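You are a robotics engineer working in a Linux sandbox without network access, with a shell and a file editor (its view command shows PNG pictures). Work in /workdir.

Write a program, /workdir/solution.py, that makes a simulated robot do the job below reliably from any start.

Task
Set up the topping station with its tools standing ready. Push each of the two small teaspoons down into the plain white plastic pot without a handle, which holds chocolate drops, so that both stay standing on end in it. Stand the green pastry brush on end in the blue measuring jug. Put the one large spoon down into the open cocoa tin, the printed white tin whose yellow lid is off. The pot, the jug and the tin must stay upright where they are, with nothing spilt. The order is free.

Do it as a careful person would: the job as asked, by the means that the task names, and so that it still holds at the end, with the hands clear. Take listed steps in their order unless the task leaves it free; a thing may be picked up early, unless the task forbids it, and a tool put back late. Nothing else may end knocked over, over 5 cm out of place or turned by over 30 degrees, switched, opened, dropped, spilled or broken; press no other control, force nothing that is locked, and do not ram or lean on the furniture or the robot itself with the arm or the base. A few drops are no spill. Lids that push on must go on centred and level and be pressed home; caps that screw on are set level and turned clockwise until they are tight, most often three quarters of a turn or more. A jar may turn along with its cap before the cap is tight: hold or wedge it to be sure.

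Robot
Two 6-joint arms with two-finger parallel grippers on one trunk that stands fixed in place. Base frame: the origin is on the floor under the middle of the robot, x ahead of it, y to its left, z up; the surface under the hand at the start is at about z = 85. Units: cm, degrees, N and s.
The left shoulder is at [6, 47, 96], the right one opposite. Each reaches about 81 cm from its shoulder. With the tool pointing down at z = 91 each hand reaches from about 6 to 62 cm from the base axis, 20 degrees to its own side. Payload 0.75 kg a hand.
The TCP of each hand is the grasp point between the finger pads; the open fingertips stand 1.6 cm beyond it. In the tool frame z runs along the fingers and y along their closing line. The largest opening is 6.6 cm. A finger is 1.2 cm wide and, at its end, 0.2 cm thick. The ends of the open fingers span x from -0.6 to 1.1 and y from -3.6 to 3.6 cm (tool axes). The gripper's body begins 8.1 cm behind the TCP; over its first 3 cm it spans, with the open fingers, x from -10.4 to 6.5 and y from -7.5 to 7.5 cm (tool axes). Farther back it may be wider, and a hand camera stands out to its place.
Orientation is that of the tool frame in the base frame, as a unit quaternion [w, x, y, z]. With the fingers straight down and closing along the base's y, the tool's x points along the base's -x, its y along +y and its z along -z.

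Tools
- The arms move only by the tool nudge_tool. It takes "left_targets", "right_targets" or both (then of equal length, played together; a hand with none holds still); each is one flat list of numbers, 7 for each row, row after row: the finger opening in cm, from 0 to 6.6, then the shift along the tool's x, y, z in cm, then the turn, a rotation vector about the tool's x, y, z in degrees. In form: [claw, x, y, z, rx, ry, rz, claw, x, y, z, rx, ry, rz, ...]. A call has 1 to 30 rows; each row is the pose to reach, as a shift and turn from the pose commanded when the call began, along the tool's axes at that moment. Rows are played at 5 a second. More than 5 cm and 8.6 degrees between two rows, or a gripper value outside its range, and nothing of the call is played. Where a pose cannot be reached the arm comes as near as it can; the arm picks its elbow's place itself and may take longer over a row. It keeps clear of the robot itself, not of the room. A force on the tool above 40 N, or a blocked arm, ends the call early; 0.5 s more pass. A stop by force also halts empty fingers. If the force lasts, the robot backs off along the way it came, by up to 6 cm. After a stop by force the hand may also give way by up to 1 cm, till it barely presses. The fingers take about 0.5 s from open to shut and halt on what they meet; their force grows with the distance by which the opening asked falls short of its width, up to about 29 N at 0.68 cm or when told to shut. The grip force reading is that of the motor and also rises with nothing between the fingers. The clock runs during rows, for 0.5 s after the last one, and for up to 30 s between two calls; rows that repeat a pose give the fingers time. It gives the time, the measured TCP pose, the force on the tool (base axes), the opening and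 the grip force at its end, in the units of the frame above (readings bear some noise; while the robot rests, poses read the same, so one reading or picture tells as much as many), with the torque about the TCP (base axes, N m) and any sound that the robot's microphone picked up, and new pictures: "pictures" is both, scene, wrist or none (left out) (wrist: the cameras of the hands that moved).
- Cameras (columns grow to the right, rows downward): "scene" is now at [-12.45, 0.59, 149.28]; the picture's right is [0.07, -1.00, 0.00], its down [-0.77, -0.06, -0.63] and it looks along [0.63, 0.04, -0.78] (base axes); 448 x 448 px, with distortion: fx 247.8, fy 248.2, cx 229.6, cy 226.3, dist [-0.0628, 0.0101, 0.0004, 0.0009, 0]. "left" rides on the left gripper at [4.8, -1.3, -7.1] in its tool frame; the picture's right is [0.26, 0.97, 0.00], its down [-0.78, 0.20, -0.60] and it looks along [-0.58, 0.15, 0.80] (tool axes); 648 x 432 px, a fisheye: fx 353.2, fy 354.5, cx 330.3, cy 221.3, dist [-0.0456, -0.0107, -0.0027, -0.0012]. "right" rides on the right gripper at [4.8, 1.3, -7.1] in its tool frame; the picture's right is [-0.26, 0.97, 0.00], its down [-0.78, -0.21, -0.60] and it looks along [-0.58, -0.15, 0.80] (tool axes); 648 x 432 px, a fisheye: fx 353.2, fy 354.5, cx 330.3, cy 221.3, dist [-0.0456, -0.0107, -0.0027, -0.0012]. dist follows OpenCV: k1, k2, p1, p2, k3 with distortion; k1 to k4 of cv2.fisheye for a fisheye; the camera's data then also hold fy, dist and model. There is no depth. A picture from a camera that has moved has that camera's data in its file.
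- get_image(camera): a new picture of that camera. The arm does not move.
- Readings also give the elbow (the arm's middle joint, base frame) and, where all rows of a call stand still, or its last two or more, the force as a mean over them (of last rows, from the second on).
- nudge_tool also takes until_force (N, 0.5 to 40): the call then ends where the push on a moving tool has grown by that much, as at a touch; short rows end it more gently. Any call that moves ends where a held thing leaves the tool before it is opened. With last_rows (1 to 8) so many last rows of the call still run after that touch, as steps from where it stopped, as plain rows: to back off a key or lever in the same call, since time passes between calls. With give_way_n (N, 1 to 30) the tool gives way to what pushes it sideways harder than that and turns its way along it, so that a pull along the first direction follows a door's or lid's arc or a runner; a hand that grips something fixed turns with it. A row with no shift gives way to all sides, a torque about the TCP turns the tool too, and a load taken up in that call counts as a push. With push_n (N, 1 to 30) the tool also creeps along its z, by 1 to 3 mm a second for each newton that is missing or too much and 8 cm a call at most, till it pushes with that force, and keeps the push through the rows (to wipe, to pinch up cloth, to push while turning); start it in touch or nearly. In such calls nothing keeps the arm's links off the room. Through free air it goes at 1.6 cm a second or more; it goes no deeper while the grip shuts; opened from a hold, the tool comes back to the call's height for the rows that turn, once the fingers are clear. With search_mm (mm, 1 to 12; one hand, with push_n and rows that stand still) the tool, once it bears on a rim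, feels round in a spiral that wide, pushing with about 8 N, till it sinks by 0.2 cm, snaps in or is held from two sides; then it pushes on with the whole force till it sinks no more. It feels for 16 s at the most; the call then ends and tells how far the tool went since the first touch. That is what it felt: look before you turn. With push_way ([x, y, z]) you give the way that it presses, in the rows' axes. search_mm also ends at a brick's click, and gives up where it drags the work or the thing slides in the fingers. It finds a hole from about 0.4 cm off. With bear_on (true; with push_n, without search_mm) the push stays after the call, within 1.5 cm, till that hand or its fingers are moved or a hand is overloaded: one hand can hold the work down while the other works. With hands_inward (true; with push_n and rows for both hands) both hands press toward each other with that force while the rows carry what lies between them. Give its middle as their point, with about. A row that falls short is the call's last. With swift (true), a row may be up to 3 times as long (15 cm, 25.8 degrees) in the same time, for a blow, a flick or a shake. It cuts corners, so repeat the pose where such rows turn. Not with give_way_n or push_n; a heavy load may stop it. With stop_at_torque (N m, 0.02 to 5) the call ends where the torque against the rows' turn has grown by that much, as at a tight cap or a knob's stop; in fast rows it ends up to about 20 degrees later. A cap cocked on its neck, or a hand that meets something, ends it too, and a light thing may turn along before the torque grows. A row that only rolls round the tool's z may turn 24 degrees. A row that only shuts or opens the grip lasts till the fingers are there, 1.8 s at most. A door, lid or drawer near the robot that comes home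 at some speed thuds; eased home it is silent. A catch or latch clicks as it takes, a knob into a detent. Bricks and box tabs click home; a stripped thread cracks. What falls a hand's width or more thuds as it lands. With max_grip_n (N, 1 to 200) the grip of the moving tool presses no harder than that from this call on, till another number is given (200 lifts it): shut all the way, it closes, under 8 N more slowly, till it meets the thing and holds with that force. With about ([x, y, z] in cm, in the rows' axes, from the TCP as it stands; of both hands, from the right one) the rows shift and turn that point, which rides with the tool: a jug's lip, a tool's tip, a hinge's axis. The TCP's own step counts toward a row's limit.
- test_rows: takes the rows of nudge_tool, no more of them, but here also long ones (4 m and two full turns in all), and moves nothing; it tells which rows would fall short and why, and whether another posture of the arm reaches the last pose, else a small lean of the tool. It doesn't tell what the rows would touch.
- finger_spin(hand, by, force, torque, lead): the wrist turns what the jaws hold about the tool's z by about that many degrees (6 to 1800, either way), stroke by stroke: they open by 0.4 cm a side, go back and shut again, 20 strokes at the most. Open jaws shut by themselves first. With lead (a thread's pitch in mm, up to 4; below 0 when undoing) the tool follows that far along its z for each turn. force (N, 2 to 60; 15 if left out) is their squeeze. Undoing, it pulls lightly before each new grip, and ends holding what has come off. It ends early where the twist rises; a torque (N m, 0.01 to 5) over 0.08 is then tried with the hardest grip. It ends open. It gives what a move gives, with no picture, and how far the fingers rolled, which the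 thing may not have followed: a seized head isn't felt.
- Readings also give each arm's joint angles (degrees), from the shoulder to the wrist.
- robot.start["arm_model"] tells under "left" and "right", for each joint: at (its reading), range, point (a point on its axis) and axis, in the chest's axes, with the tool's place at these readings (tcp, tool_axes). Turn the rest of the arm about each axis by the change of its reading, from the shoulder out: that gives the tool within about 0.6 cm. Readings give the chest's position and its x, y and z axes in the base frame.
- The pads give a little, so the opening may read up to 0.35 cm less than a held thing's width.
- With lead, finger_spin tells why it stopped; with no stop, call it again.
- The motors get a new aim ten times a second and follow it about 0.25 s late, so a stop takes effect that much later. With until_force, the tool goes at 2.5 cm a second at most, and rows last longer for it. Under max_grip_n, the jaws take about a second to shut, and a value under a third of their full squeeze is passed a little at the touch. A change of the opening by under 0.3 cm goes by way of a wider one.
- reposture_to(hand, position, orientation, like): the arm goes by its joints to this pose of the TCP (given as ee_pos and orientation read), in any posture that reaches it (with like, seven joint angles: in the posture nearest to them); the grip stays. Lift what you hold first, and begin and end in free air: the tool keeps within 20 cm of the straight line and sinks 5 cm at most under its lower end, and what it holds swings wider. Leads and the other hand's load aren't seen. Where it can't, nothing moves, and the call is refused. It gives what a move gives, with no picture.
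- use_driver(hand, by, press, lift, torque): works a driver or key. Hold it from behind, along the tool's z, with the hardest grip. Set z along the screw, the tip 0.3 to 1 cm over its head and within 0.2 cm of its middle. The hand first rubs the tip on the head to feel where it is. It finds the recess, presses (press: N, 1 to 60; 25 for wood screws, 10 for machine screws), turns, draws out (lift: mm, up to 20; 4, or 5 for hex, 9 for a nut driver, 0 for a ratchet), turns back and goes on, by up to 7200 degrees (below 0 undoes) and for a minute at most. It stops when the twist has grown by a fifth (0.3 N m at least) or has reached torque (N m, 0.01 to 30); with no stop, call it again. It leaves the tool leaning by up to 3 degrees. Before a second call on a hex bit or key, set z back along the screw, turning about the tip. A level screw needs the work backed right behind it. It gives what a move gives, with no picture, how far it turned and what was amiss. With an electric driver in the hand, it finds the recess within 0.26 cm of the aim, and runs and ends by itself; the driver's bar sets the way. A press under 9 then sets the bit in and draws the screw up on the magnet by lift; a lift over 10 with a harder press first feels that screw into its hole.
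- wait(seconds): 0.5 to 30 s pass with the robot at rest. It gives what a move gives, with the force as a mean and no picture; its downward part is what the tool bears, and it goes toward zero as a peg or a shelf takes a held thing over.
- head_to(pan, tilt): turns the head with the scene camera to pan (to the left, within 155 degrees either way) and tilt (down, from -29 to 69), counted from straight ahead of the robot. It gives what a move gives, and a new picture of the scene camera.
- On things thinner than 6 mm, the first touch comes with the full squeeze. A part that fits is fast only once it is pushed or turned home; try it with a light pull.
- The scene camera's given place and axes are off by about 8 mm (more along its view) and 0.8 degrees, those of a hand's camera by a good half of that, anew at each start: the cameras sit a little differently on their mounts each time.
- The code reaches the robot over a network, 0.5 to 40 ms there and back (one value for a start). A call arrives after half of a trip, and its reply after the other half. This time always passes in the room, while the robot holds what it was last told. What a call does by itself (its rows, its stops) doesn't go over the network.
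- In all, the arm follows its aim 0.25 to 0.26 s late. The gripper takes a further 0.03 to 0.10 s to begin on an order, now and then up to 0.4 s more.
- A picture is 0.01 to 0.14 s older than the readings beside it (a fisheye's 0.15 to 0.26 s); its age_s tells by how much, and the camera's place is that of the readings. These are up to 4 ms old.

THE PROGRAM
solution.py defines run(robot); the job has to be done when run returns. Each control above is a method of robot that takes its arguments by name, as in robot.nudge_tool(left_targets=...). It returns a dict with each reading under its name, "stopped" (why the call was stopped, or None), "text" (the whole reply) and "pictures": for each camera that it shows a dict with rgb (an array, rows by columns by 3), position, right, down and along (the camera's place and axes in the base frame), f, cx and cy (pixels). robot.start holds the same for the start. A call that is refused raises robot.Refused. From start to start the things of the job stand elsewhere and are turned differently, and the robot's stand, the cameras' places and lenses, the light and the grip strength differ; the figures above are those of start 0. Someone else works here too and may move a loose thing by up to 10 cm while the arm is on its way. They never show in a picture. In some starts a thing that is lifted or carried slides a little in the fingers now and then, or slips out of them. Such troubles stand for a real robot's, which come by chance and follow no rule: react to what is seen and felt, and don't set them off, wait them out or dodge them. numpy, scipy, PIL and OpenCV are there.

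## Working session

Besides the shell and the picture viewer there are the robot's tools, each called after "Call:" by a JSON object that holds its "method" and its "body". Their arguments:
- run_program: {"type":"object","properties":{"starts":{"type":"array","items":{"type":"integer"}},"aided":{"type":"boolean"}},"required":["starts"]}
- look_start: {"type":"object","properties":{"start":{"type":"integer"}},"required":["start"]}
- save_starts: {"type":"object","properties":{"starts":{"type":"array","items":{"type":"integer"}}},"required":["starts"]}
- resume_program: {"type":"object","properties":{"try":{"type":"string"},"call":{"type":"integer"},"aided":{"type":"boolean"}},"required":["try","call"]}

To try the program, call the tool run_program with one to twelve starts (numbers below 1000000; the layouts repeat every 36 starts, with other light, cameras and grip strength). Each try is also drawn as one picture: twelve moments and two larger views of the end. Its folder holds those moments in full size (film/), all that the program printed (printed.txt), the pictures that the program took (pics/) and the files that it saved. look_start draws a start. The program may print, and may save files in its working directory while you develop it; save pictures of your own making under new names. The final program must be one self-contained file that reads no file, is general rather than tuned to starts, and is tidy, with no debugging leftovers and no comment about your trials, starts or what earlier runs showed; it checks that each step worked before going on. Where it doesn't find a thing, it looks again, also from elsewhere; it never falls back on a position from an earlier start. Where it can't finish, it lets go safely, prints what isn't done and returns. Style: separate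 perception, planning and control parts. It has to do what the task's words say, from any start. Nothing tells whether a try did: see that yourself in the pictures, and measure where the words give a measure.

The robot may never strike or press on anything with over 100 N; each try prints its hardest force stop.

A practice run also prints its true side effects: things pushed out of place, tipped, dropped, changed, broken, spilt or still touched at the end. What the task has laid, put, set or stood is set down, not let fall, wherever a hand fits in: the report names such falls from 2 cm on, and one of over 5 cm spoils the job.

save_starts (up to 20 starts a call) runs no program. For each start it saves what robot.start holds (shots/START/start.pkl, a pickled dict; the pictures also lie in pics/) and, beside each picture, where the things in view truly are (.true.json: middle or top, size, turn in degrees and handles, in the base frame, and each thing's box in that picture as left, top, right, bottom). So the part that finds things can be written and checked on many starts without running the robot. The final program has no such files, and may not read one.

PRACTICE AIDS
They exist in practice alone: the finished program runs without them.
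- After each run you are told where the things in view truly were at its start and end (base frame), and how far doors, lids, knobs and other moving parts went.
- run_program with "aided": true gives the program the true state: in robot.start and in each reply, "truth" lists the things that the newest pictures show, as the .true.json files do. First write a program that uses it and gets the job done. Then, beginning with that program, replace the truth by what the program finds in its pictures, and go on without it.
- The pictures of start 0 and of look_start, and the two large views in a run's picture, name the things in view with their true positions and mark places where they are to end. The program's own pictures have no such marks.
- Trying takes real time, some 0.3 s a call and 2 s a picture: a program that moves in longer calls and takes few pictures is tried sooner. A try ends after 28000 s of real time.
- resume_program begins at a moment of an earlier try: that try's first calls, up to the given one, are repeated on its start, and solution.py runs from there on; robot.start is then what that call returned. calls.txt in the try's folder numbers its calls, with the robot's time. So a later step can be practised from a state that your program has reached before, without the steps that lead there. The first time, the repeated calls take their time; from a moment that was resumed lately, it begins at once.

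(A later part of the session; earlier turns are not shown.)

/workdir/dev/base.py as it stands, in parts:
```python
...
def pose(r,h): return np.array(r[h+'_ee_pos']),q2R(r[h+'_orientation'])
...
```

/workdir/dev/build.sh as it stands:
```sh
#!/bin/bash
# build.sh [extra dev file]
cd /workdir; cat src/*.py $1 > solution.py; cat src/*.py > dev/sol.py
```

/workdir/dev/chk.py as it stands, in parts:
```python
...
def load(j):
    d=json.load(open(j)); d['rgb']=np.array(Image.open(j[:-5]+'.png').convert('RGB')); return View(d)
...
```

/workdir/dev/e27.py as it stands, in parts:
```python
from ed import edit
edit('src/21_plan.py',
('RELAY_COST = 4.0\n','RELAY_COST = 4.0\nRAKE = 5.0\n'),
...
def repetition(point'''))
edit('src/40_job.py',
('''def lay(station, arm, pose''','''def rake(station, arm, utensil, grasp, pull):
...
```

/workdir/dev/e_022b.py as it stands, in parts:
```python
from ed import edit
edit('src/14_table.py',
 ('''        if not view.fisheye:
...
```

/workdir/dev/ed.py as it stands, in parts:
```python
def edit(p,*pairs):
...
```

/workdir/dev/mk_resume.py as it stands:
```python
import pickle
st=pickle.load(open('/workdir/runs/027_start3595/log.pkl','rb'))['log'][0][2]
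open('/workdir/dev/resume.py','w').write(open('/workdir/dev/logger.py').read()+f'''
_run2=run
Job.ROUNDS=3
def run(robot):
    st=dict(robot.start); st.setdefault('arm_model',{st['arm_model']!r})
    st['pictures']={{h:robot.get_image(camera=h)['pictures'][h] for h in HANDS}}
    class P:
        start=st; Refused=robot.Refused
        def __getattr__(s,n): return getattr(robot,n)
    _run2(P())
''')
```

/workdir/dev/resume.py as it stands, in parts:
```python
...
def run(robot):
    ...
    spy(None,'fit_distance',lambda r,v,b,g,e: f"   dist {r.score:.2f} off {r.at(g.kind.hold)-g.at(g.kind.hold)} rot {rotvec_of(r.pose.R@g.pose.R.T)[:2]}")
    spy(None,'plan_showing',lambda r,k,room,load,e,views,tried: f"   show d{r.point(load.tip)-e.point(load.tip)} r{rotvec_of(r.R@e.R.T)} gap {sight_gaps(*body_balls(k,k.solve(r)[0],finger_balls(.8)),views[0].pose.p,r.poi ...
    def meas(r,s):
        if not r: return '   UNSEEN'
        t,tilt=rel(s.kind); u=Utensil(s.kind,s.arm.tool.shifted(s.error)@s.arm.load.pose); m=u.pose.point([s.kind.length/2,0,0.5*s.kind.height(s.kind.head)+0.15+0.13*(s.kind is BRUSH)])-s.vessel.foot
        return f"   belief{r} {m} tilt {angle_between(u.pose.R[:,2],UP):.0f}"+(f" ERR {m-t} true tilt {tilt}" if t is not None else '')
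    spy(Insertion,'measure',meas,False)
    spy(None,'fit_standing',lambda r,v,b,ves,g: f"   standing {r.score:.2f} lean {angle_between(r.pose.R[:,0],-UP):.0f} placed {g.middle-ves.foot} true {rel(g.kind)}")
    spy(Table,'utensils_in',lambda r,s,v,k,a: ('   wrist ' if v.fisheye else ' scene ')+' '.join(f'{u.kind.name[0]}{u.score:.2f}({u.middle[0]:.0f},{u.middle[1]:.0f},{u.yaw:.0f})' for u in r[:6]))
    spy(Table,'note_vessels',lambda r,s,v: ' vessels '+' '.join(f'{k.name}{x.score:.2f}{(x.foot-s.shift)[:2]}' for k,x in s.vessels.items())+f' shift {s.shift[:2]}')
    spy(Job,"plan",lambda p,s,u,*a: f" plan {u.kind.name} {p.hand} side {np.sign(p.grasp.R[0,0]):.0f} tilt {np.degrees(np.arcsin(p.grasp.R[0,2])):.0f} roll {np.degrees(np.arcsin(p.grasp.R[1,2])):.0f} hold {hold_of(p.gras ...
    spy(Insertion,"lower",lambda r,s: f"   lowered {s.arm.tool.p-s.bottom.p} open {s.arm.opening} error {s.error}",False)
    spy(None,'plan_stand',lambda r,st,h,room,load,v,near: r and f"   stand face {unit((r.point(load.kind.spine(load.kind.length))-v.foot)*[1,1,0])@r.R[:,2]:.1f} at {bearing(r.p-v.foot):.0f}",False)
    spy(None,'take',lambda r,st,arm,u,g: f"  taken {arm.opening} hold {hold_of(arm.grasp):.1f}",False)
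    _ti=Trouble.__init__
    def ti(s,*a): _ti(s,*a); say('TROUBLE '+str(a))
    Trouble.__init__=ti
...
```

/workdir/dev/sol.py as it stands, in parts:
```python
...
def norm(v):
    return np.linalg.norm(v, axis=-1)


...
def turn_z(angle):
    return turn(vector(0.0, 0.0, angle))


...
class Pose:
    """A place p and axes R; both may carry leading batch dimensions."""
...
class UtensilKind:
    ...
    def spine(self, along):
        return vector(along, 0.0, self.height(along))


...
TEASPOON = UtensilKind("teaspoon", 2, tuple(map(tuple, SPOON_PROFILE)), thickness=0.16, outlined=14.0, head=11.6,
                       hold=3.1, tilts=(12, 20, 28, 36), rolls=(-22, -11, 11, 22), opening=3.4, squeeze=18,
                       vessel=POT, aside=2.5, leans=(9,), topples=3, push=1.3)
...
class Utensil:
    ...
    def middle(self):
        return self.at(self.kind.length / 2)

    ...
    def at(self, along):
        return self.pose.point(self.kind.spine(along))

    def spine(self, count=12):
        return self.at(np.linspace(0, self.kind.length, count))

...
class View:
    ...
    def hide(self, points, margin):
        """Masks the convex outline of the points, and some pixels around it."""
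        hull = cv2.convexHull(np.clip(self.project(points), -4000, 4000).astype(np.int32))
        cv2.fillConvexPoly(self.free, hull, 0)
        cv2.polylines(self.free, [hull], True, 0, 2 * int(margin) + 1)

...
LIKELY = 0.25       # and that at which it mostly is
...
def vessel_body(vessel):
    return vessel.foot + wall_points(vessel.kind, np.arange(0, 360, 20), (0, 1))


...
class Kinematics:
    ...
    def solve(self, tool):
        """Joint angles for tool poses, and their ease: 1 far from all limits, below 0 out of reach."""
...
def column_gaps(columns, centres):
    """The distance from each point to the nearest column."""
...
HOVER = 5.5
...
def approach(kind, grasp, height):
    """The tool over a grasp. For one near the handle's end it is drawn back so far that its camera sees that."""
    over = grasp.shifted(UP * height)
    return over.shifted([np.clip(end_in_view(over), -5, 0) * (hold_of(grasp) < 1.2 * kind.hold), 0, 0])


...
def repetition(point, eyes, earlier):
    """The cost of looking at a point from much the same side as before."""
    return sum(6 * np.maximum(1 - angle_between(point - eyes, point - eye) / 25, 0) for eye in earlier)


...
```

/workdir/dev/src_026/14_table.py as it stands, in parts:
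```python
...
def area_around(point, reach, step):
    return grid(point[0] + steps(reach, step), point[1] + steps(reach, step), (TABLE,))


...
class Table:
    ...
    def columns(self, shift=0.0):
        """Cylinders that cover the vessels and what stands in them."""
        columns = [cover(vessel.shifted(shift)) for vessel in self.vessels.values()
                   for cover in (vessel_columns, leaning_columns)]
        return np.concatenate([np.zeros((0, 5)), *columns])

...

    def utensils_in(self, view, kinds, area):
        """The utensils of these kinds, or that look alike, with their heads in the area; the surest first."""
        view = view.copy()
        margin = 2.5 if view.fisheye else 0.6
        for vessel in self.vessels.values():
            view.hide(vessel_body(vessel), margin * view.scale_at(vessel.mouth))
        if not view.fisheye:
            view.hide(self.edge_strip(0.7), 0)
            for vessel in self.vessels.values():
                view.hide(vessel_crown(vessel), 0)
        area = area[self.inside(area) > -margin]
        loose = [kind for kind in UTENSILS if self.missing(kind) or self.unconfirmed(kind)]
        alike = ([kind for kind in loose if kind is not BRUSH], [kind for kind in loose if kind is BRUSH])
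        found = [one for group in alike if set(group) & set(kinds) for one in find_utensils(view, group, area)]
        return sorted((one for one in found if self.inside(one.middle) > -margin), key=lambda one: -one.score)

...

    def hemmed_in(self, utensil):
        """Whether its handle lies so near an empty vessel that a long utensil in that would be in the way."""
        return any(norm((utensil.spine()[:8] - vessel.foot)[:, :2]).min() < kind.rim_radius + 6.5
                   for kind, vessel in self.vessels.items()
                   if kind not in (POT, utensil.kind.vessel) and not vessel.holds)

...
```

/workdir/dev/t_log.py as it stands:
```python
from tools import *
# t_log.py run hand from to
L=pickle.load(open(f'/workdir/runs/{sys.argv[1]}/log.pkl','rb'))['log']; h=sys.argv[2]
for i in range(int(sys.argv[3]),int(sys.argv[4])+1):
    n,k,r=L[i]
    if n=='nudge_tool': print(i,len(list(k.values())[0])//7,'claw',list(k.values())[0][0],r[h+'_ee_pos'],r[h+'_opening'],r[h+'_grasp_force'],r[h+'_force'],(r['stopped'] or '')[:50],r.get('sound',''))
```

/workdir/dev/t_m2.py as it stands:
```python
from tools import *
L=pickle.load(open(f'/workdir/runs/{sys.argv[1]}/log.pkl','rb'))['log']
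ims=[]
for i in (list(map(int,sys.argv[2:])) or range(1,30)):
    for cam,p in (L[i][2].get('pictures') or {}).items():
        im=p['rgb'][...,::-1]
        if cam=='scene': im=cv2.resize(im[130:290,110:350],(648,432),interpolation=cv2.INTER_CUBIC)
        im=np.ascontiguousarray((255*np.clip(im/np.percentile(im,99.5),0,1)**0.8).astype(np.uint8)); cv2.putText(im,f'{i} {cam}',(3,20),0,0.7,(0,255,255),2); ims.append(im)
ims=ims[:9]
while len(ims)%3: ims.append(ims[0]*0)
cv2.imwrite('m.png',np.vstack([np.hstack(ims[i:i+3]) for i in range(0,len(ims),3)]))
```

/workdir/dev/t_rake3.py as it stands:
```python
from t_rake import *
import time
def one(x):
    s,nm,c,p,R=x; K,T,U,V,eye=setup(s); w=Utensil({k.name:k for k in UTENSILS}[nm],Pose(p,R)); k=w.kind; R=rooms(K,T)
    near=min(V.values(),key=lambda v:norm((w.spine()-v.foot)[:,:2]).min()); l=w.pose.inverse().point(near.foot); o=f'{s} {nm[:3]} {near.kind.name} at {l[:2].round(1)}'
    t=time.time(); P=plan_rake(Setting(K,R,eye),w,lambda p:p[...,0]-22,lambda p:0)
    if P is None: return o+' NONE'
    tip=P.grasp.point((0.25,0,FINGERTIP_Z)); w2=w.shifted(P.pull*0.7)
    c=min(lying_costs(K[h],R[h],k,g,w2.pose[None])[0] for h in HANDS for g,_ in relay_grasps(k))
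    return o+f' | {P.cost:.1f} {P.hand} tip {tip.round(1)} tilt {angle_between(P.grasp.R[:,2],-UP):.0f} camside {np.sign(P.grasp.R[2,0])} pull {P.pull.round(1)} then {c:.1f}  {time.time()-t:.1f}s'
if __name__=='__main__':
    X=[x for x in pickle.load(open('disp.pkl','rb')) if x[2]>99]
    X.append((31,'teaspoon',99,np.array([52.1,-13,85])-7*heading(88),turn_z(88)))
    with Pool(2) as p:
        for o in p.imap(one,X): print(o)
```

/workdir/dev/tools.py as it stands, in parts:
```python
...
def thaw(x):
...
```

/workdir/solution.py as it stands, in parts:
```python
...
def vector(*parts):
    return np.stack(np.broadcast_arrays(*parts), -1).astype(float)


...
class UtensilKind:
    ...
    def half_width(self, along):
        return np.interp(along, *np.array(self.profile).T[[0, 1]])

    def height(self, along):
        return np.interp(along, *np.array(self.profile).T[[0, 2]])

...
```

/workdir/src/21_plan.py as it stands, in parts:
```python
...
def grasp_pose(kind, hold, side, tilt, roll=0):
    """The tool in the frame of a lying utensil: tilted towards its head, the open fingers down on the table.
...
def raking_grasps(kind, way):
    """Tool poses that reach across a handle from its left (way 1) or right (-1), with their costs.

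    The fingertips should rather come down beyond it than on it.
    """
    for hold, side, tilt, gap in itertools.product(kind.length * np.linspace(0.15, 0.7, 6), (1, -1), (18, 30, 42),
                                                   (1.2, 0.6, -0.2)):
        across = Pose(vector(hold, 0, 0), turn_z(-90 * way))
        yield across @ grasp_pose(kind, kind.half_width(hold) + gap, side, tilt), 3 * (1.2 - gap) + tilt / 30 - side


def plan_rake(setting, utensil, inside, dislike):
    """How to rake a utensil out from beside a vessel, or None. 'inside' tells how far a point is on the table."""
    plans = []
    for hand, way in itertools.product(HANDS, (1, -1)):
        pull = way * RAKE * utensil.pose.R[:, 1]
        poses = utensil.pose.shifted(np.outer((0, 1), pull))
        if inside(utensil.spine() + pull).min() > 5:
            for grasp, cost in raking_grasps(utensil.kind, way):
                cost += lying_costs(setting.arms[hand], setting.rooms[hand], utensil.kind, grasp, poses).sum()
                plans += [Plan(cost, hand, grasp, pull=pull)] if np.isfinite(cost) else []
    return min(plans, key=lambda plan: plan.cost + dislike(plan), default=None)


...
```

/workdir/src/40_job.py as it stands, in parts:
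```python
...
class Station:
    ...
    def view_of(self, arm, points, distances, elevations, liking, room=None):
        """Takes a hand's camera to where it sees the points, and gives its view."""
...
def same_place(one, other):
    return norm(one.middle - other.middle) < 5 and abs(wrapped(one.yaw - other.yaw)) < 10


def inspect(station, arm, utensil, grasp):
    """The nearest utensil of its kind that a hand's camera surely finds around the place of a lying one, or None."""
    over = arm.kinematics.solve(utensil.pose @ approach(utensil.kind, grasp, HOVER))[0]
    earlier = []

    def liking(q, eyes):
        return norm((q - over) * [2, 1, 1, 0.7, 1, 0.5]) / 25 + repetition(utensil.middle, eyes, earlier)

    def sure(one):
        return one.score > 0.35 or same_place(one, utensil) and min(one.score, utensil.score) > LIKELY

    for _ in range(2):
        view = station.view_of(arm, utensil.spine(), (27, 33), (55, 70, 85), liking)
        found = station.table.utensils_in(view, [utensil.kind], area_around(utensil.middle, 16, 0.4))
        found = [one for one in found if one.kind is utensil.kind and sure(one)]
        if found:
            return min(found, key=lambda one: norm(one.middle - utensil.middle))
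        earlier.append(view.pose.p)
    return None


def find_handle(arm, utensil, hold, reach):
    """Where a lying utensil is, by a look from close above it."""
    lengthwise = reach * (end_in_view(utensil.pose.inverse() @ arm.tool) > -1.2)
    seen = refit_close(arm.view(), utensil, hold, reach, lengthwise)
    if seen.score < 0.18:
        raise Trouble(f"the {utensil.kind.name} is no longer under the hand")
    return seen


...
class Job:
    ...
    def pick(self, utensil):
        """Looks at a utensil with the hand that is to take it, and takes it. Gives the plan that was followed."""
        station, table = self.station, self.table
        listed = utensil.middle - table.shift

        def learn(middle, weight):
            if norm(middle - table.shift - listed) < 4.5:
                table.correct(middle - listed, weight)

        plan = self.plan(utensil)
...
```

View /workdir/dev/m.png

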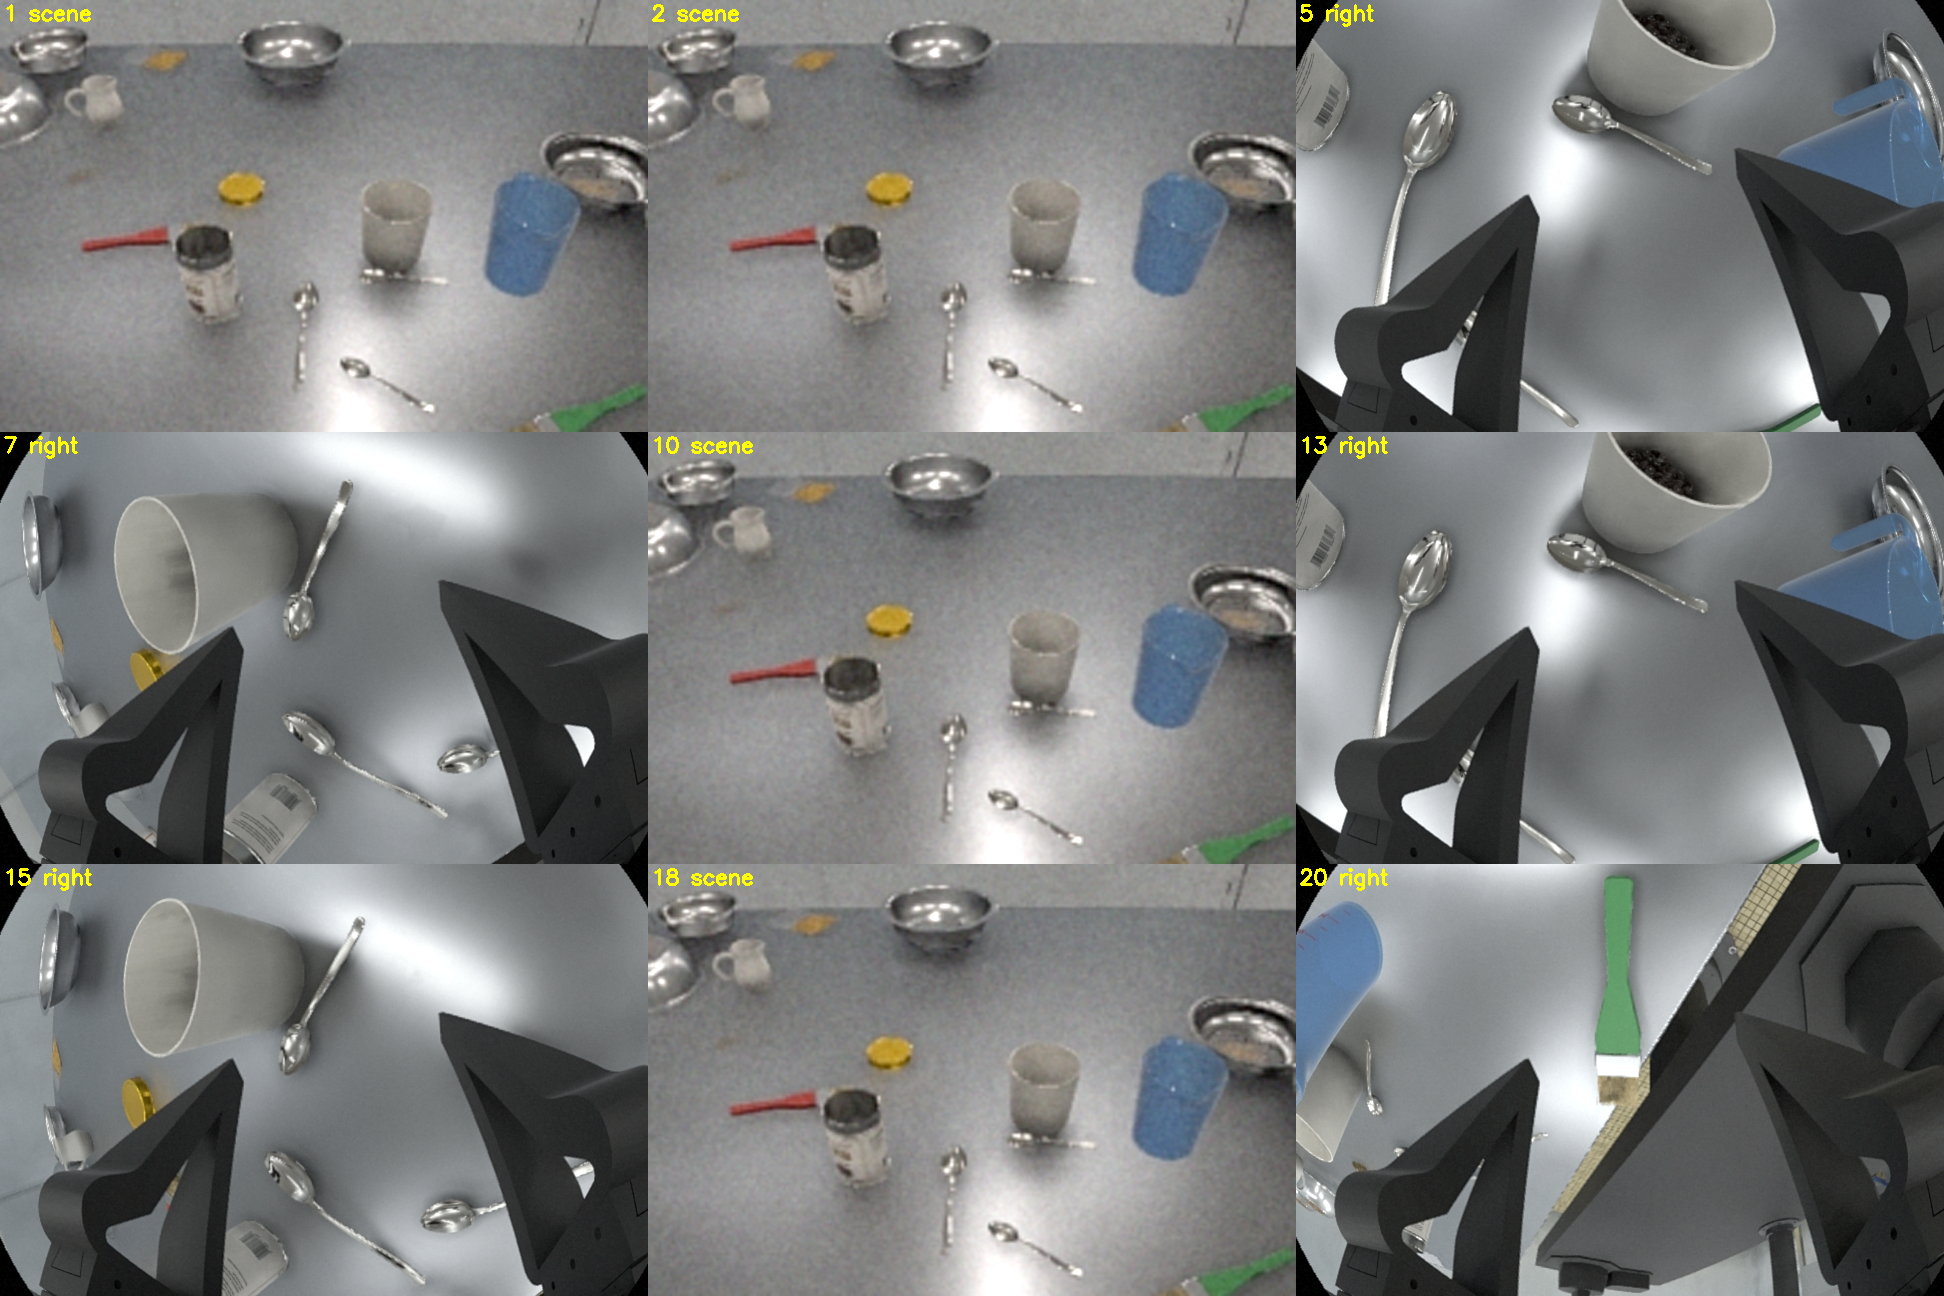

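```bash
cd /workdir/dev; cat > e28.py <<'EOF'
from ed import edit
edit('src/14_table.py',
('''    def utensils_in(self, view, kinds, area):
''','''    def utensils_in(self, view, kinds, area, mask_vessels=True):
'''),
('''        for vessel in self.vessels.values():
            view.hide(vessel_body(vessel), margin''','''        for vessel in self.vessels.values() if mask_vessels else ():
            view.hide(vessel_body(vessel), margin'''))
edit('src/40_job.py',
(('    over = arm.kinematics.solve(utensil.pose @ approach','def find_handle'),'''    kind, table = utensil.kind, station.table
    over = arm.kinematics.solve(utensil.pose @ approach(kind, grasp, HOVER))[0]
    earlier = []

    def liking(q, eyes):
        return norm((q - over) * [2, 1, 1, 0.7, 1, 0.5]) / 25 + repetition(utensil.middle, eyes, earlier)

    def sure(one):
        return one.score > 0.35 or same_place(one, utensil) and min(one.score, utensil.score) > LIKELY

    for _ in range(2):
        view = station.view_of(arm, utensil.spine(), (27, 33), (55, 70, 85), liking)
        found = table.utensils_in(view, [kind], area_around(utensil.middle, 16, 0.4))
        if table.beside_vessel(utensil):
            close = table.utensils_in(view, [kind], area_around(utensil.at(kind.head), 4, 0.4), mask_vessels=False)
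            found += [one for one in close if same_place(one, utensil)]
        found = [one for one in found if one.kind is kind and sure(one)]
        if found:
            return min(found, key=lambda one: norm(one.middle - utensil.middle))
        earlier.append(view.pose.p)
    return None


'''))
edit('src/14_table.py',
('''    def hemmed_in(self''','''    def beside_vessel(self, utensil):
        """Whether it lies so near a vessel that the mask over that may hide it from a hand's camera."""
        return column_gaps(self.columns(), utensil.spine()).min() < 4

    def hemmed_in(self'''))
EOF
python3 e28.py; cd ..; dev/build.sh dev/resume.py; cd dev; cat tools.py | head -50; cat > t_ins.py <<'EOF'
from tools import *
D=pickle.load(open('/workdir/runs/028_start3595/log.pkl','rb'))
for name,i,pre,r,tr in D['notes']:
    if name=='utensils_in' and i in (5,7,13,15):
        T,v,k,a=thaw(pre); u=Utensil(TEASPOON,Pose(np.array([51,-19,85.]),turn_z(90)))
        print(i,T.beside_vessel(u),[(x.kind.name,round(x.score,2),x.middle.round(1),round(x.yaw)) for x in T.utensils_in(v,k,area_around(u.at(11.6),4,0.4),False)])
EOF
OMP_NUM_THREADS=1 timeout 200 python3 t_ins.py
```

```text
import sys,pickle,json,time; sys.path.insert(0,'/workdir/dev')
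from sol import *
from mont import mont
np.set_printoptions(precision=2,suppress=True,linewidth=200)
def draw_pts(im,view,P,col=(0,0,255),r=0):
    for u,v in view.project(np.asarray(P).reshape(-1,3)):
        if abs(u)<3000 and abs(v)<3000: cv2.circle(im,(int(round(u)),int(round(v))),r,col,-1)
def bgr(view,gamma=0.75,mask=False):
    im=(255*(view.rgb[...,::-1]/255.)**gamma).astype(np.uint8)
    if mask: im[view.free==0]=(im[view.free==0]*0.6+[60,0,60]).astype(np.uint8)
    return np.ascontiguousarray(im)
def draw_ut(im,view,u,col=(0,0,255),r=0): draw_pts(im,view,u.pose.points(flat_outline(u.kind,1)[0]),col,r)
def draw_ves(im,view,v,col=(0,0,255),r=0):
    ray=view.pose.p-v.foot; P,_=vessel_outline(v.kind,norm(ray[:2]),90-angle_between(ray,UP)); draw_pts(im,view,vessel_frames(view,v.foot).points(P),col,r)
def truth_things(T):
    U=[];V={}
    for t in T:
        c=np.array(t['centre'],float); n=t['name']
        k={'teaspoon':TEASPOON,'spoon':SPOON,'pastry brush':BRUSH}.get(n)
        if k and not (k is BRUSH and c[0]>54):
            R=turn_z(t['yaw']); U.append(Utensil(k,Pose(np.array([*c[:2],85])-R[:,0]*k.length/2,R)))
        k={'cocoa tin':TIN,'chocolate drop pot':POT,'measuring jug':JUG}.get(n)
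        if k: V[k]=Vessel(k,np.array([*c[:2],85])-(1.5*heading(t['yaw']) if k is JUG else 0),handle_bearings=(t['yaw'],) if k is JUG else ())
    return U,V
def shot(s):
    st=pickle.load(open(f'/workdir/shots/{s}/start.pkl','rb')); T={}
    for c in('scene','left','right'):
        for t in json.load(open(f'/workdir/shots/{s}/pics/000_{c}.true.json'))['things']: T[(t['name'],tuple(t['centre']))]=t
    return st,*truth_things(T.values())
def tool_of(r,h):
    q=r[h+'_orientation']; return Pose(np.array(r[h+'_ee_pos']),Rotation.from_quat([*q[1:],q[0]]).as_matrix())
import sol as _sol, glob
def thaw(x):
    if isinstance(x,tuple) and x and isinstance(x[0],str) and x[0][:1]=='@':
        if x[0]=='@Kind': return {k.name:k for k in (POT,TIN,JUG,TEASPOON,SPOON,BRUSH)}[x[1]]
        if x[0]=='@Dict': return {thaw(k):thaw(v) for k,v in x[1]}
        if x[0]=='@View':
            v=View(x[3],x[4]); v.__dict__.update({k:thaw(a) for k,a in x[1].items()}); v.free=cv2.imdecode(x[2],0); return v
        o=object.__new__(getattr(_sol,x[1])); o.__dict__.update({k:thaw(v) for k,v in x[2].items()}); return o
    if isinstance(x,(list,tuple)): return type(x)(thaw(v) for v in x)
    return x
def notes(run,name=None,at=None):
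    for d in sorted(glob.glob(f'/workdir/runs/{run}')):
        try: L=pickle.load(open(d+'/log.pkl','rb'))
        except FileNotFoundError: continue
        for n,i,a,r,t in L['notes']:
            if (name is None or n==name) and (at is None or i in at): yield d.split('/')[-1]+f':{i}',thaw(a),thaw(r),t
def crop(im,view,P,w,h,z=1):
    c=view.project(np.asarray(P)).astype(int); x=int(np.clip(c[0]-w//2,0,im.shape[1]-w)); y=int(np.clip(c[1]-h//2,0,im.shape[0]-h))
    return cv2.resize(im[y:y+h,x:x+w],None,fx=z,fy=z,interpolation=cv2.INTER_CUBIC)
5 True [('teaspoon', 0.49, array([ 52.5, -12.8,  86. ]), 83)]
7 True [('teaspoon', 0.48, array([ 52.9, -13.5,  86. ]), 83)]
13 True [('teaspoon', 0.51, array([ 52.6, -12.5,  86. ]), 83)]
15 True [('teaspoon', 0.5, array([ 53. , -13.4,  86. ]), 82)]
```

Call:
{"method": "resume_program", "body": {"try": "026_start3595", "call": 16}}

```text
start 3595: the program ran to its end; ended at 55 s after 7 calls; force stops 0; side effects: none; picture: runs/029_start3595/film.png
truly, at the start (base frame, cm): teaspoon middle [46.5, -15.1, 85.7], turned 93.0 degrees; chocolate drop pot middle [58.8, -11.8, 90.5], turned 0.0 degrees; teaspoon middle [32.4, -8.7, 85.7], turned 57.0 degrees; pastry brush middle [27.3, -33.1, 85.5], turned 112.0 degrees; measuring jug middle [55.1, -31.2, 92.2], turned -4.0 degrees; spoon middle [41.3, 2.5, 85.9], turned -4.0 degrees; cocoa tin middle [47.3, 15.8, 91.3], turned -123.0 degrees
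truly, at the end (base frame, cm): teaspoon middle [52.1, -13.0, 85.7], turned 88.0 degrees; chocolate drop pot middle [58.8, -11.8, 90.5], turned 0.0 degrees; teaspoon middle [32.4, -8.7, 85.7], turned 57.0 degrees; pastry brush middle [27.3, -33.1, 85.5], turned 112.0 degrees; measuring jug middle [55.1, -31.2, 92.2], turned -4.0 degrees; spoon middle [41.3, 2.5, 85.9], turned -4.0 degrees; cocoa tin middle [47.3, 15.8, 91.3], turned -123.0 degrees; lid middle [75.0, 14.5, 85.9], turned -90.0 degrees
Traceback (most recent call last):
  File "solution.py", line 2355, in run
    try: _run(R)
         ~~~~^^^
  File "solution.py", line 2290, in run
    Job(robot).carry_out()
    ~~~~~~~~~~~~~~~~~~~~^^
  File "solution.py", line 2170, in carry_out
    self.advance(kind)
    ~~~~~~~~~~~~^^^^^^
  File "solution.py", line 2243, in advance
    plan = self.pick(self.choose(kind))
  File "solution.py", line 2221, in pick
    seen = inspect(station, arm, utensil, plan.grasp)
  File "solution.py", line 1886, in inspect
    close = table.utensils_in(view, [kind], area_around(utensil.at(kind.head), 4, 0.4), mask_vessels=False)
  File "solution.py", line 2324, in g
    t=show(r,*a,**k)
TypeError: run.<locals>.<lambda>() got an unexpected keyword argument 'mask_vessels'
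```

```bash
cd /workdir/dev; sed -i "s/spy(Table,'utensils_in',lambda r,s,v,k,a: /spy(Table,'utensils_in',lambda r,s,v,k,a,**o: /" logger.py; python3 mk_resume.py; cd ..; dev/build.sh dev/resume.py; grep -c 'a,\*\*o' solution.py
```

```text
1
```

Call:
{"method": "resume_program", "body": {"try": "026_start3595", "call": 16}}

```text
start 3595: the program ran to its end; ended at 178 s after 76 calls; force stops 0; side effects: none; picture: runs/030_start3595/film.png
truly, at the start (base frame, cm): teaspoon middle [46.5, -15.1, 85.7], turned 93.0 degrees; chocolate drop pot middle [58.8, -11.8, 90.5], turned 0.0 degrees; teaspoon middle [32.4, -8.7, 85.7], turned 57.0 degrees; pastry brush middle [27.3, -33.1, 85.5], turned 112.0 degrees; measuring jug middle [55.1, -31.2, 92.2], turned -4.0 degrees; spoon middle [41.3, 2.5, 85.9], turned -4.0 degrees; cocoa tin middle [47.3, 15.8, 91.3], turned -123.0 degrees
truly, at the end (base frame, cm): teaspoon middle [47.4, -13.6, 85.7], turned 80.0 degrees; chocolate drop pot middle [58.8, -11.8, 90.5], turned 0.0 degrees; teaspoon middle [31.4, -20.2, 85.7], turned 79.0 degrees; pastry brush middle [27.3, -33.1, 85.5], turned 112.0 degrees; measuring jug middle [55.1, -31.2, 92.2], turned -4.0 degrees; spoon middle [41.3, 2.5, 85.9], turned -4.0 degrees; cocoa tin middle [47.3, 15.8, 91.3], turned -123.0 degrees
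teaspoon: the right arm was stopped: stopped in row 12 (right hand): the held thing left the tool; the commanded pose is now the measured one
Not done: a teaspoon is not in the pot.
Not done: a teaspoon is not in the pot.
Not done: a brush is not in the jug.
Not done: a spoon is not in the tin.
```

```bash
cd /workdir; cut -c1-220 runs/030_start3595/trace.txt | head -50; cd dev; python3 t_log.py 030_start3595 right 5 60 | cut -c1-150; rm -f m.png; python3 t_m2.py 030_start3595 $(seq 5 40)
```

```text
[2]  vessels jug0.41[ 53.1 -30.5] tin0.48[46.2 16.1] pot0.47[ 57.4 -11.1] shift [0. 0.]
[2]  scene t0.64(32,-8,58) b0.48(27,-32,112) s0.39(41,3,-5) t0.30(51,-12,90)
[2]  plan teaspoon right side 1 tilt 0 roll -42 hold 8.3 cost 9.3 
[5]    wrist s0.58(43,4,-6)
[5]    wrist t0.57(52,-13,83)
[5]  plan teaspoon right side 1 tilt 0 roll -42 hold 3.6 cost 9.6 
[7]    handle 0.70 [ 0.2 -0.1] 0 z85.0
[10]    handle 0.75 [-0.6  0. ] 1 z85.0
[17]    handle 0.64 [ 0.1 -0. ] -0 z85.8
[23]  vessels jug0.44[ 53.1 -30.5] tin0.48[46.3 16.2] pot0.52[ 57.4 -11.1] shift [ 1.2 -0.7]
[23]  scene t0.62(33,-9,57) b0.44(28,-33,113) s0.40(42,2,-5) t0.34(52,-13,96)
[23]  plan teaspoon right side -1 tilt 0 roll -30 hold 8.3 cost 10.0 
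[25]    wrist t0.30(50,-13,94) t0.17(52,3,-117)
[25]    wrist s0.37(51,-16,84)
[25]  plan teaspoon right side -1 tilt 0 roll -30 hold 8.3 cost 6.3 
[27]    handle 0.55 [-0.  -1.7] -7 z85.0 frozen
[30]    handle 0.55 [-0.  -0.2] -2 z85.0
[38]    handle 0.39 [0.2 0.3] 0 z85.5
[44]  vessels jug0.45[ 53.1 -30.5] tin0.50[46.3 16.2] pot0.46[ 57.7 -11.2] shift [ 1.  -0.4]
[44]  scene t0.64(33,-9,59) b0.47(28,-33,113) s0.39(42,3,-5) t0.38(48,-13,80) t0.16(73,-49,-142)
[44]  plan teaspoon right side -1 tilt 20 roll 0 hold 3.1 cost 1.1 
[46]    wrist t0.41(32,-10,52) s0.35(39,0,-9) t0.25(46,-13,-105)
[46]  plan teaspoon right side -1 tilt 20 roll 0 hold 3.1 cost 1.1 
[48]    handle 0.69 [ 0.9 -0.6] 0 z85.0
[52]    handle 0.69 [0.3 0.1] -0 z85.0
[63]    handle 0.69 [0.2 0.1] 0 z84.9
[66]   taken 0.73 hold 3.1
[66]    stand face -1.0 at 12
[68]    align 0.66
[68]    show d[-7.8 -1.7  0. ] r[-6.2 19.1 11.9] gap 2.8
[69] TROUBLE ('the right arm was stopped: stopped in row 12 (right hand): the held thing left the tool; the commanded pose is now the measured one',)
6 8 claw 6.6 [51.12, -15.86, 91.85] 6.6 0.0 [1.8, 3.0, 5.9]  
8 4 claw 6.6 [51.34, -15.83, 89.0] 6.6 0.1 [1.4, 4.2, 5.5]  
9 2 claw 3.4 [51.32, -15.89, 88.87] 3.41 0.2 [1.4, 3.8, 5.7]  
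11 2 claw 3.4 [51.07, -16.52, 87.89] 3.41 0.0 [2.2, 4.8, 5.1]  
12 2 claw 3.4 [51.1, -16.53, 87.76] 3.41 0.2 [1.8, 2.6, 5.8]  
13 2 claw 3.4 [51.1, -16.59, 87.45] 3.41 0.1 [1.7, 3.0, 6.7]  
14 2 claw 3.4 [51.14, -16.53, 87.31] 3.38 0.0 [-4.8, -2.3, 8.2]  
15 2 claw 3.4 [51.25, -16.48, 87.29] 3.38 0.1 [-0.5, 2.2, 9.3]  
16 1 claw 3.4 [51.22, -16.47, 87.26] 3.38 0.0 [-4.0, -4.2, 5.1]  
18 10 claw 3.4 [46.35, -15.89, 87.12] 3.41 0.1 [11.8, 11.5, -6.4]  
19 10 claw 3.4 [46.17, -15.83, 98.04] 3.41 0.1 [0.2, -0.5, -8.9]  
20 5 claw 3.4 [46.09, -15.72, 103.85] 3.41 0.2 [1.8, -0.6, -9.8]  
21 28 claw 3.4 [18.44, -47.03, 117.03] 3.41 0.0 [7.0, 2.8, 9.4]  
22 2 claw 6.6 [18.39, -46.93, 117.04] 6.6 0.0 [7.2, 0.4, 8.8]  
24 19 claw 6.6 [43.44, -11.97, 100.67] 6.6 0.1 [-10.0, -10.5, -1.8]  
26 8 claw 6.6 [51.31, -11.64, 92.32] 6.6 0.0 [-14.2, -14.0, 0.1]  
28 7 claw 6.6 [52.79, -11.7, 89.46] 6.6 0.1 [-11.7, -11.2, 1.6]  
29 2 claw 3.4 [52.86, -11.65, 89.48] 3.41 0.1 [-5.4, -3.1, 2.7]  
31 3 claw 3.4 [52.89, -11.83, 88.31] 3.41 0.1 [-11.6, -10.6, 1.6]  
32 3 claw 3.4 [53.04, -11.77, 88.0] 3.41 0.1 [-2.0, -1.3, 4.6]  
33 2 claw 3.4 [53.02, -11.76, 87.66] 3.41 0.1 [-0.5, 0.7, 4.9]  
34 2 claw 3.4 [53.05, -11.73, 87.42] 3.41 0.0 [1.0, 0.1, 5.9]  
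35 2 claw 3.4 [53.11, -11.68, 87.32] 3.41 0.3 [0.5, 0.9, 7.2]  
36 2 claw 3.4 [53.19, -11.65, 87.29] 3.41 0.5 [-1.1, -1.4, 8.6]  
37 1 claw 3.4 [53.2, -11.64, 87.28] 3.41 0.2 [1.2, 2.0, 6.6]  
39 10 claw 3.4 [48.41, -11.71, 87.33] 3.41 0.0 [14.9, 16.3, -2.4]  
40 10 claw 3.4 [48.35, -11.53, 98.07] 3.41 0.0 [2.5, 0.6, -9.7]  
41 5 claw 3.4 [48.27, -11.47, 104.04] 3.41 0.0 [-0.6, -2.2, -9.6]  
42 20 claw 3.4 [18.53, -46.98, 116.88] 3.41 0.0 [6.6, 3.3, 9.1]  
43 2 claw 6.6 [18.43, -46.99, 116.76] 6.6 0.1 [5.8, -0.7, 9.4]  
45 16 claw 6.6 [25.77, -13.93, 100.91] 6.6 0.1 [1.4, 0.2, 5.7]  
47 8 claw 6.6 [27.48, -15.15, 92.21] 6.6 0.0 [1.4, 0.8, 6.8]  
49 5 claw 6.6 [28.85, -14.14, 89.28] 6.6 0.0 [-7.3, -9.9, 2.1]  
50 2 claw 6.6 [29.03, -14.1, 89.22] 6.6 0.1 [-8.8, -10.0, 1.5]  
51 2 claw 3.4 [29.18, -13.92, 89.32] 3.41 0.0 [-4.1, -1.8, 3.2]  
53 4 claw 3.4 [30.4, -12.57, 88.29] 3.41 0.2 [-9.0, -10.5, 2.9]  
54 3 claw 3.4 [30.58, -12.5, 88.16] 3.41 0.0 [1.5, 3.1, 7.3]  
55 2 claw 3.4 [30.56, -12.53, 87.94] 3.41 0.1 [1.0, 2.5, 7.4]  
56 2 claw 3.4 [30.59, -12.48, 87.57] 3.41 0.0 [2.6, 2.8, 6.3]  
57 2 claw 3.4 [30.64, -12.45, 87.27] 3.41 0.1 [1.7, 2.2, 7.1]  
58 2 claw 3.4 [30.56, -12.51, 86.91] 3.41 0.1 [0.1, -1.4, 6.7]  
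59 2 claw 3.4 [30.65, -12.45, 86.74] 3.41 0.0 [1.8, 0.6, 6.9]  
60 2 claw 3.4 [30.61, -12.47, 86.69] 3.38 0.1 [0.7, 1.8, 16.1]  
```

View /workdir/dev/m.png

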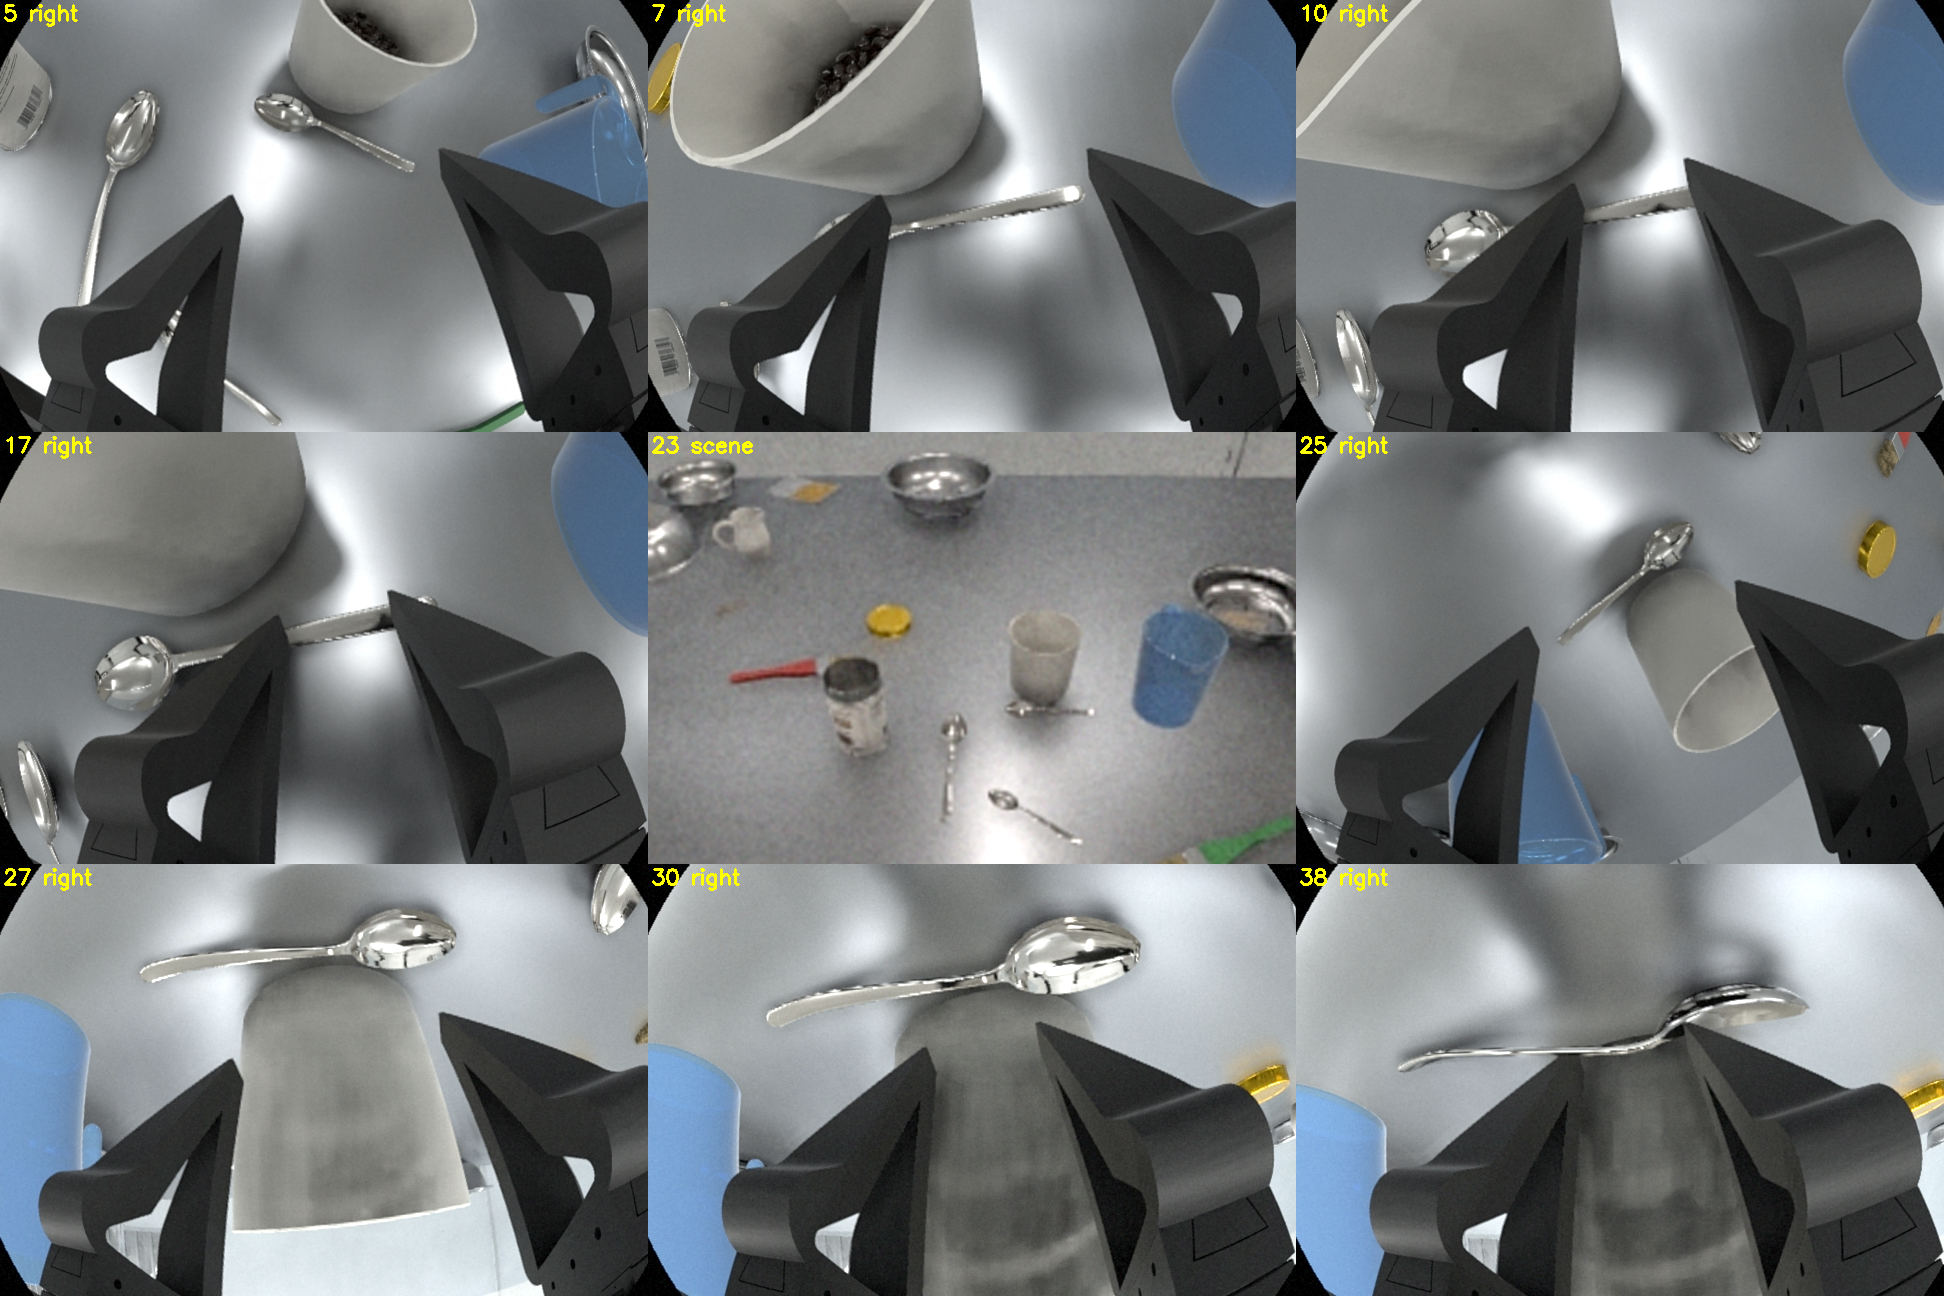

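```bash
cd /workdir/dev; cat > e29.py <<'EOF'
from ed import edit
edit('src/21_plan.py',
(('    The fingertips should rather come down beyond it than on it.','def plan_rake'),'''    The fingertips hook it best if they come down beyond it, near the head, where it stands highest.
    """
    for hold, side, tilt, gap in itertools.product(kind.length * np.linspace(0.15, 0.7, 6), (1, -1), (18, 30, 42),
                                                   (1.2, 0.6, 0.0)):
        across = Pose(vector(hold, 0, 0), turn_z(-90 * way))
        cost = 4 * (1.2 - gap) ** 2 / (0.3 + kind.height(hold)) + tilt / 30
        yield across @ grasp_pose(kind, kind.half_width(hold) + gap, side, tilt), cost


'''))
edit('src/40_job.py',
('''        """Looks at a utensil with the hand that is to take it, and takes it. Gives the plan that was followed."""''',
 '''        """Looks at a utensil with the hand that is to take it, and takes or rakes it. Gives the plan it followed."""'''))
EOF
python3 e29.py; cd ..; dev/build.sh; cd dev; OMP_NUM_THREADS=1 timeout 100 python3 t_rake3.py | cut -c1-130; cd ..; awk 'length>120' solution.py; python3 -m pyflakes solution.py 2>&1 | head; grep -n "open(\|pickle\|truth" solution.py; cp solution.py dev/solution_031_clean.py
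```

```text
2 tea tin at [-4.  -4.3] | 5.5 left tip [9.8 1.9 0.3] tilt 42 camside 1.0 pull [-4.8 -1.3 -0. ] then 4.5  0.5s
2 spo tin at [8.2 5.7] | 6.2 left tip [13.2  1.5  0.2] tilt 30 camside -1.0 pull [-5.   0.3 -0. ] then 0.1  0.8s
4 tea tin at [-5.6  0.5] | 10.5 left tip [8.3 0.2 0.2] tilt 30 camside -1.0 pull [-4.6  1.9 -0. ] then 1.7  0.5s
4 bru jug at [4.6 8.1] | 2.5 right tip [14.7  3.   0.3] tilt 42 camside 1.0 pull [-3.7  3.4 -0. ] then 1.0  0.8s
14 tea pot at [5.5 6.1] NONE
14 tea pot at [6.4 7.2] | 7.0 left tip [6.7 0.8 0.3] tilt 42 camside 1.0 pull [-5.   0.2 -0. ] then 0.4  0.6s
15 tea tin at [-7.1 -1.3] | 2.2 left tip [9.8 1.9 0.3] tilt 42 camside -1.0 pull [-4.  3. -0.] then 0.6  0.6s
15 tea pot at [12.7  8.6] | 2.2 left tip [3.6 1.5 0.3] tilt 42 camside 1.0 pull [-4.8  1.4 -0. ] then 0.5  0.4s
19 tea pot at [ 6.4 -6. ] NONE
20 tea tin at [20.  -0.6] | 2.7 right tip [ 6.7 -1.4  0.3] tilt 42 camside -1.0 pull [-4.4 -2.4  0. ] then 0.4  0.5s
24 tea tin at [19.5  1.7] | 6.9 right tip [ 6.7 -0.8  0.3] tilt 42 camside 1.0 pull [-4.9  1.1  0. ] then 2.3  0.6s
30 tea pot at [ 9.5 -7.2] | 2.8 right tip [ 2.1 -1.6  0.3] tilt 42 camside 1.0 pull [-5.  -0.4  0. ] then 0.1  0.5s
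30 tea pot at [ 7.6 -7.8] | 4.2 right tip [ 2.1 -1.6  0.3] tilt 42 camside 1.0 pull [-5.  -0.5  0. ] then 0.1  0.6s
31 tea pot at [ 6.4 -7.7] | 5.5 right tip [ 6.7 -0.8  0.2] tilt 30 camside -1.0 pull [-4.8 -1.5  0. ] then 0.1  0.5s
31 tea pot at [ 7.2 -7.8] | 4.5 right tip [ 2.1 -1.6  0.2] tilt 30 camside -1.0 pull [-5.   0.3  0. ] then 0.3  0.5s
31 tea pot at [ 6.6 -6. ] | 11.8 right tip [ 6.7 -0.2  0.3] tilt 42 camside -1.0 pull [-5.  0.  0.] then 2.6  0.7s
34 tea pot at [4.8 8.2] | 6.7 left tip [2.1 1.6 0.3] tilt 42 camside 1.0 pull [-5.  -0.6 -0. ] then 0.6  0.4s
31 tea pot at [ 8.4 -6.7] | 5.3 right tip [ 2.1 -1.6  0.3] tilt 42 camside 1.0 pull [-5.   0.2  0. ] then 1.0  0.6s
python3.13: No module named pyflakes
```

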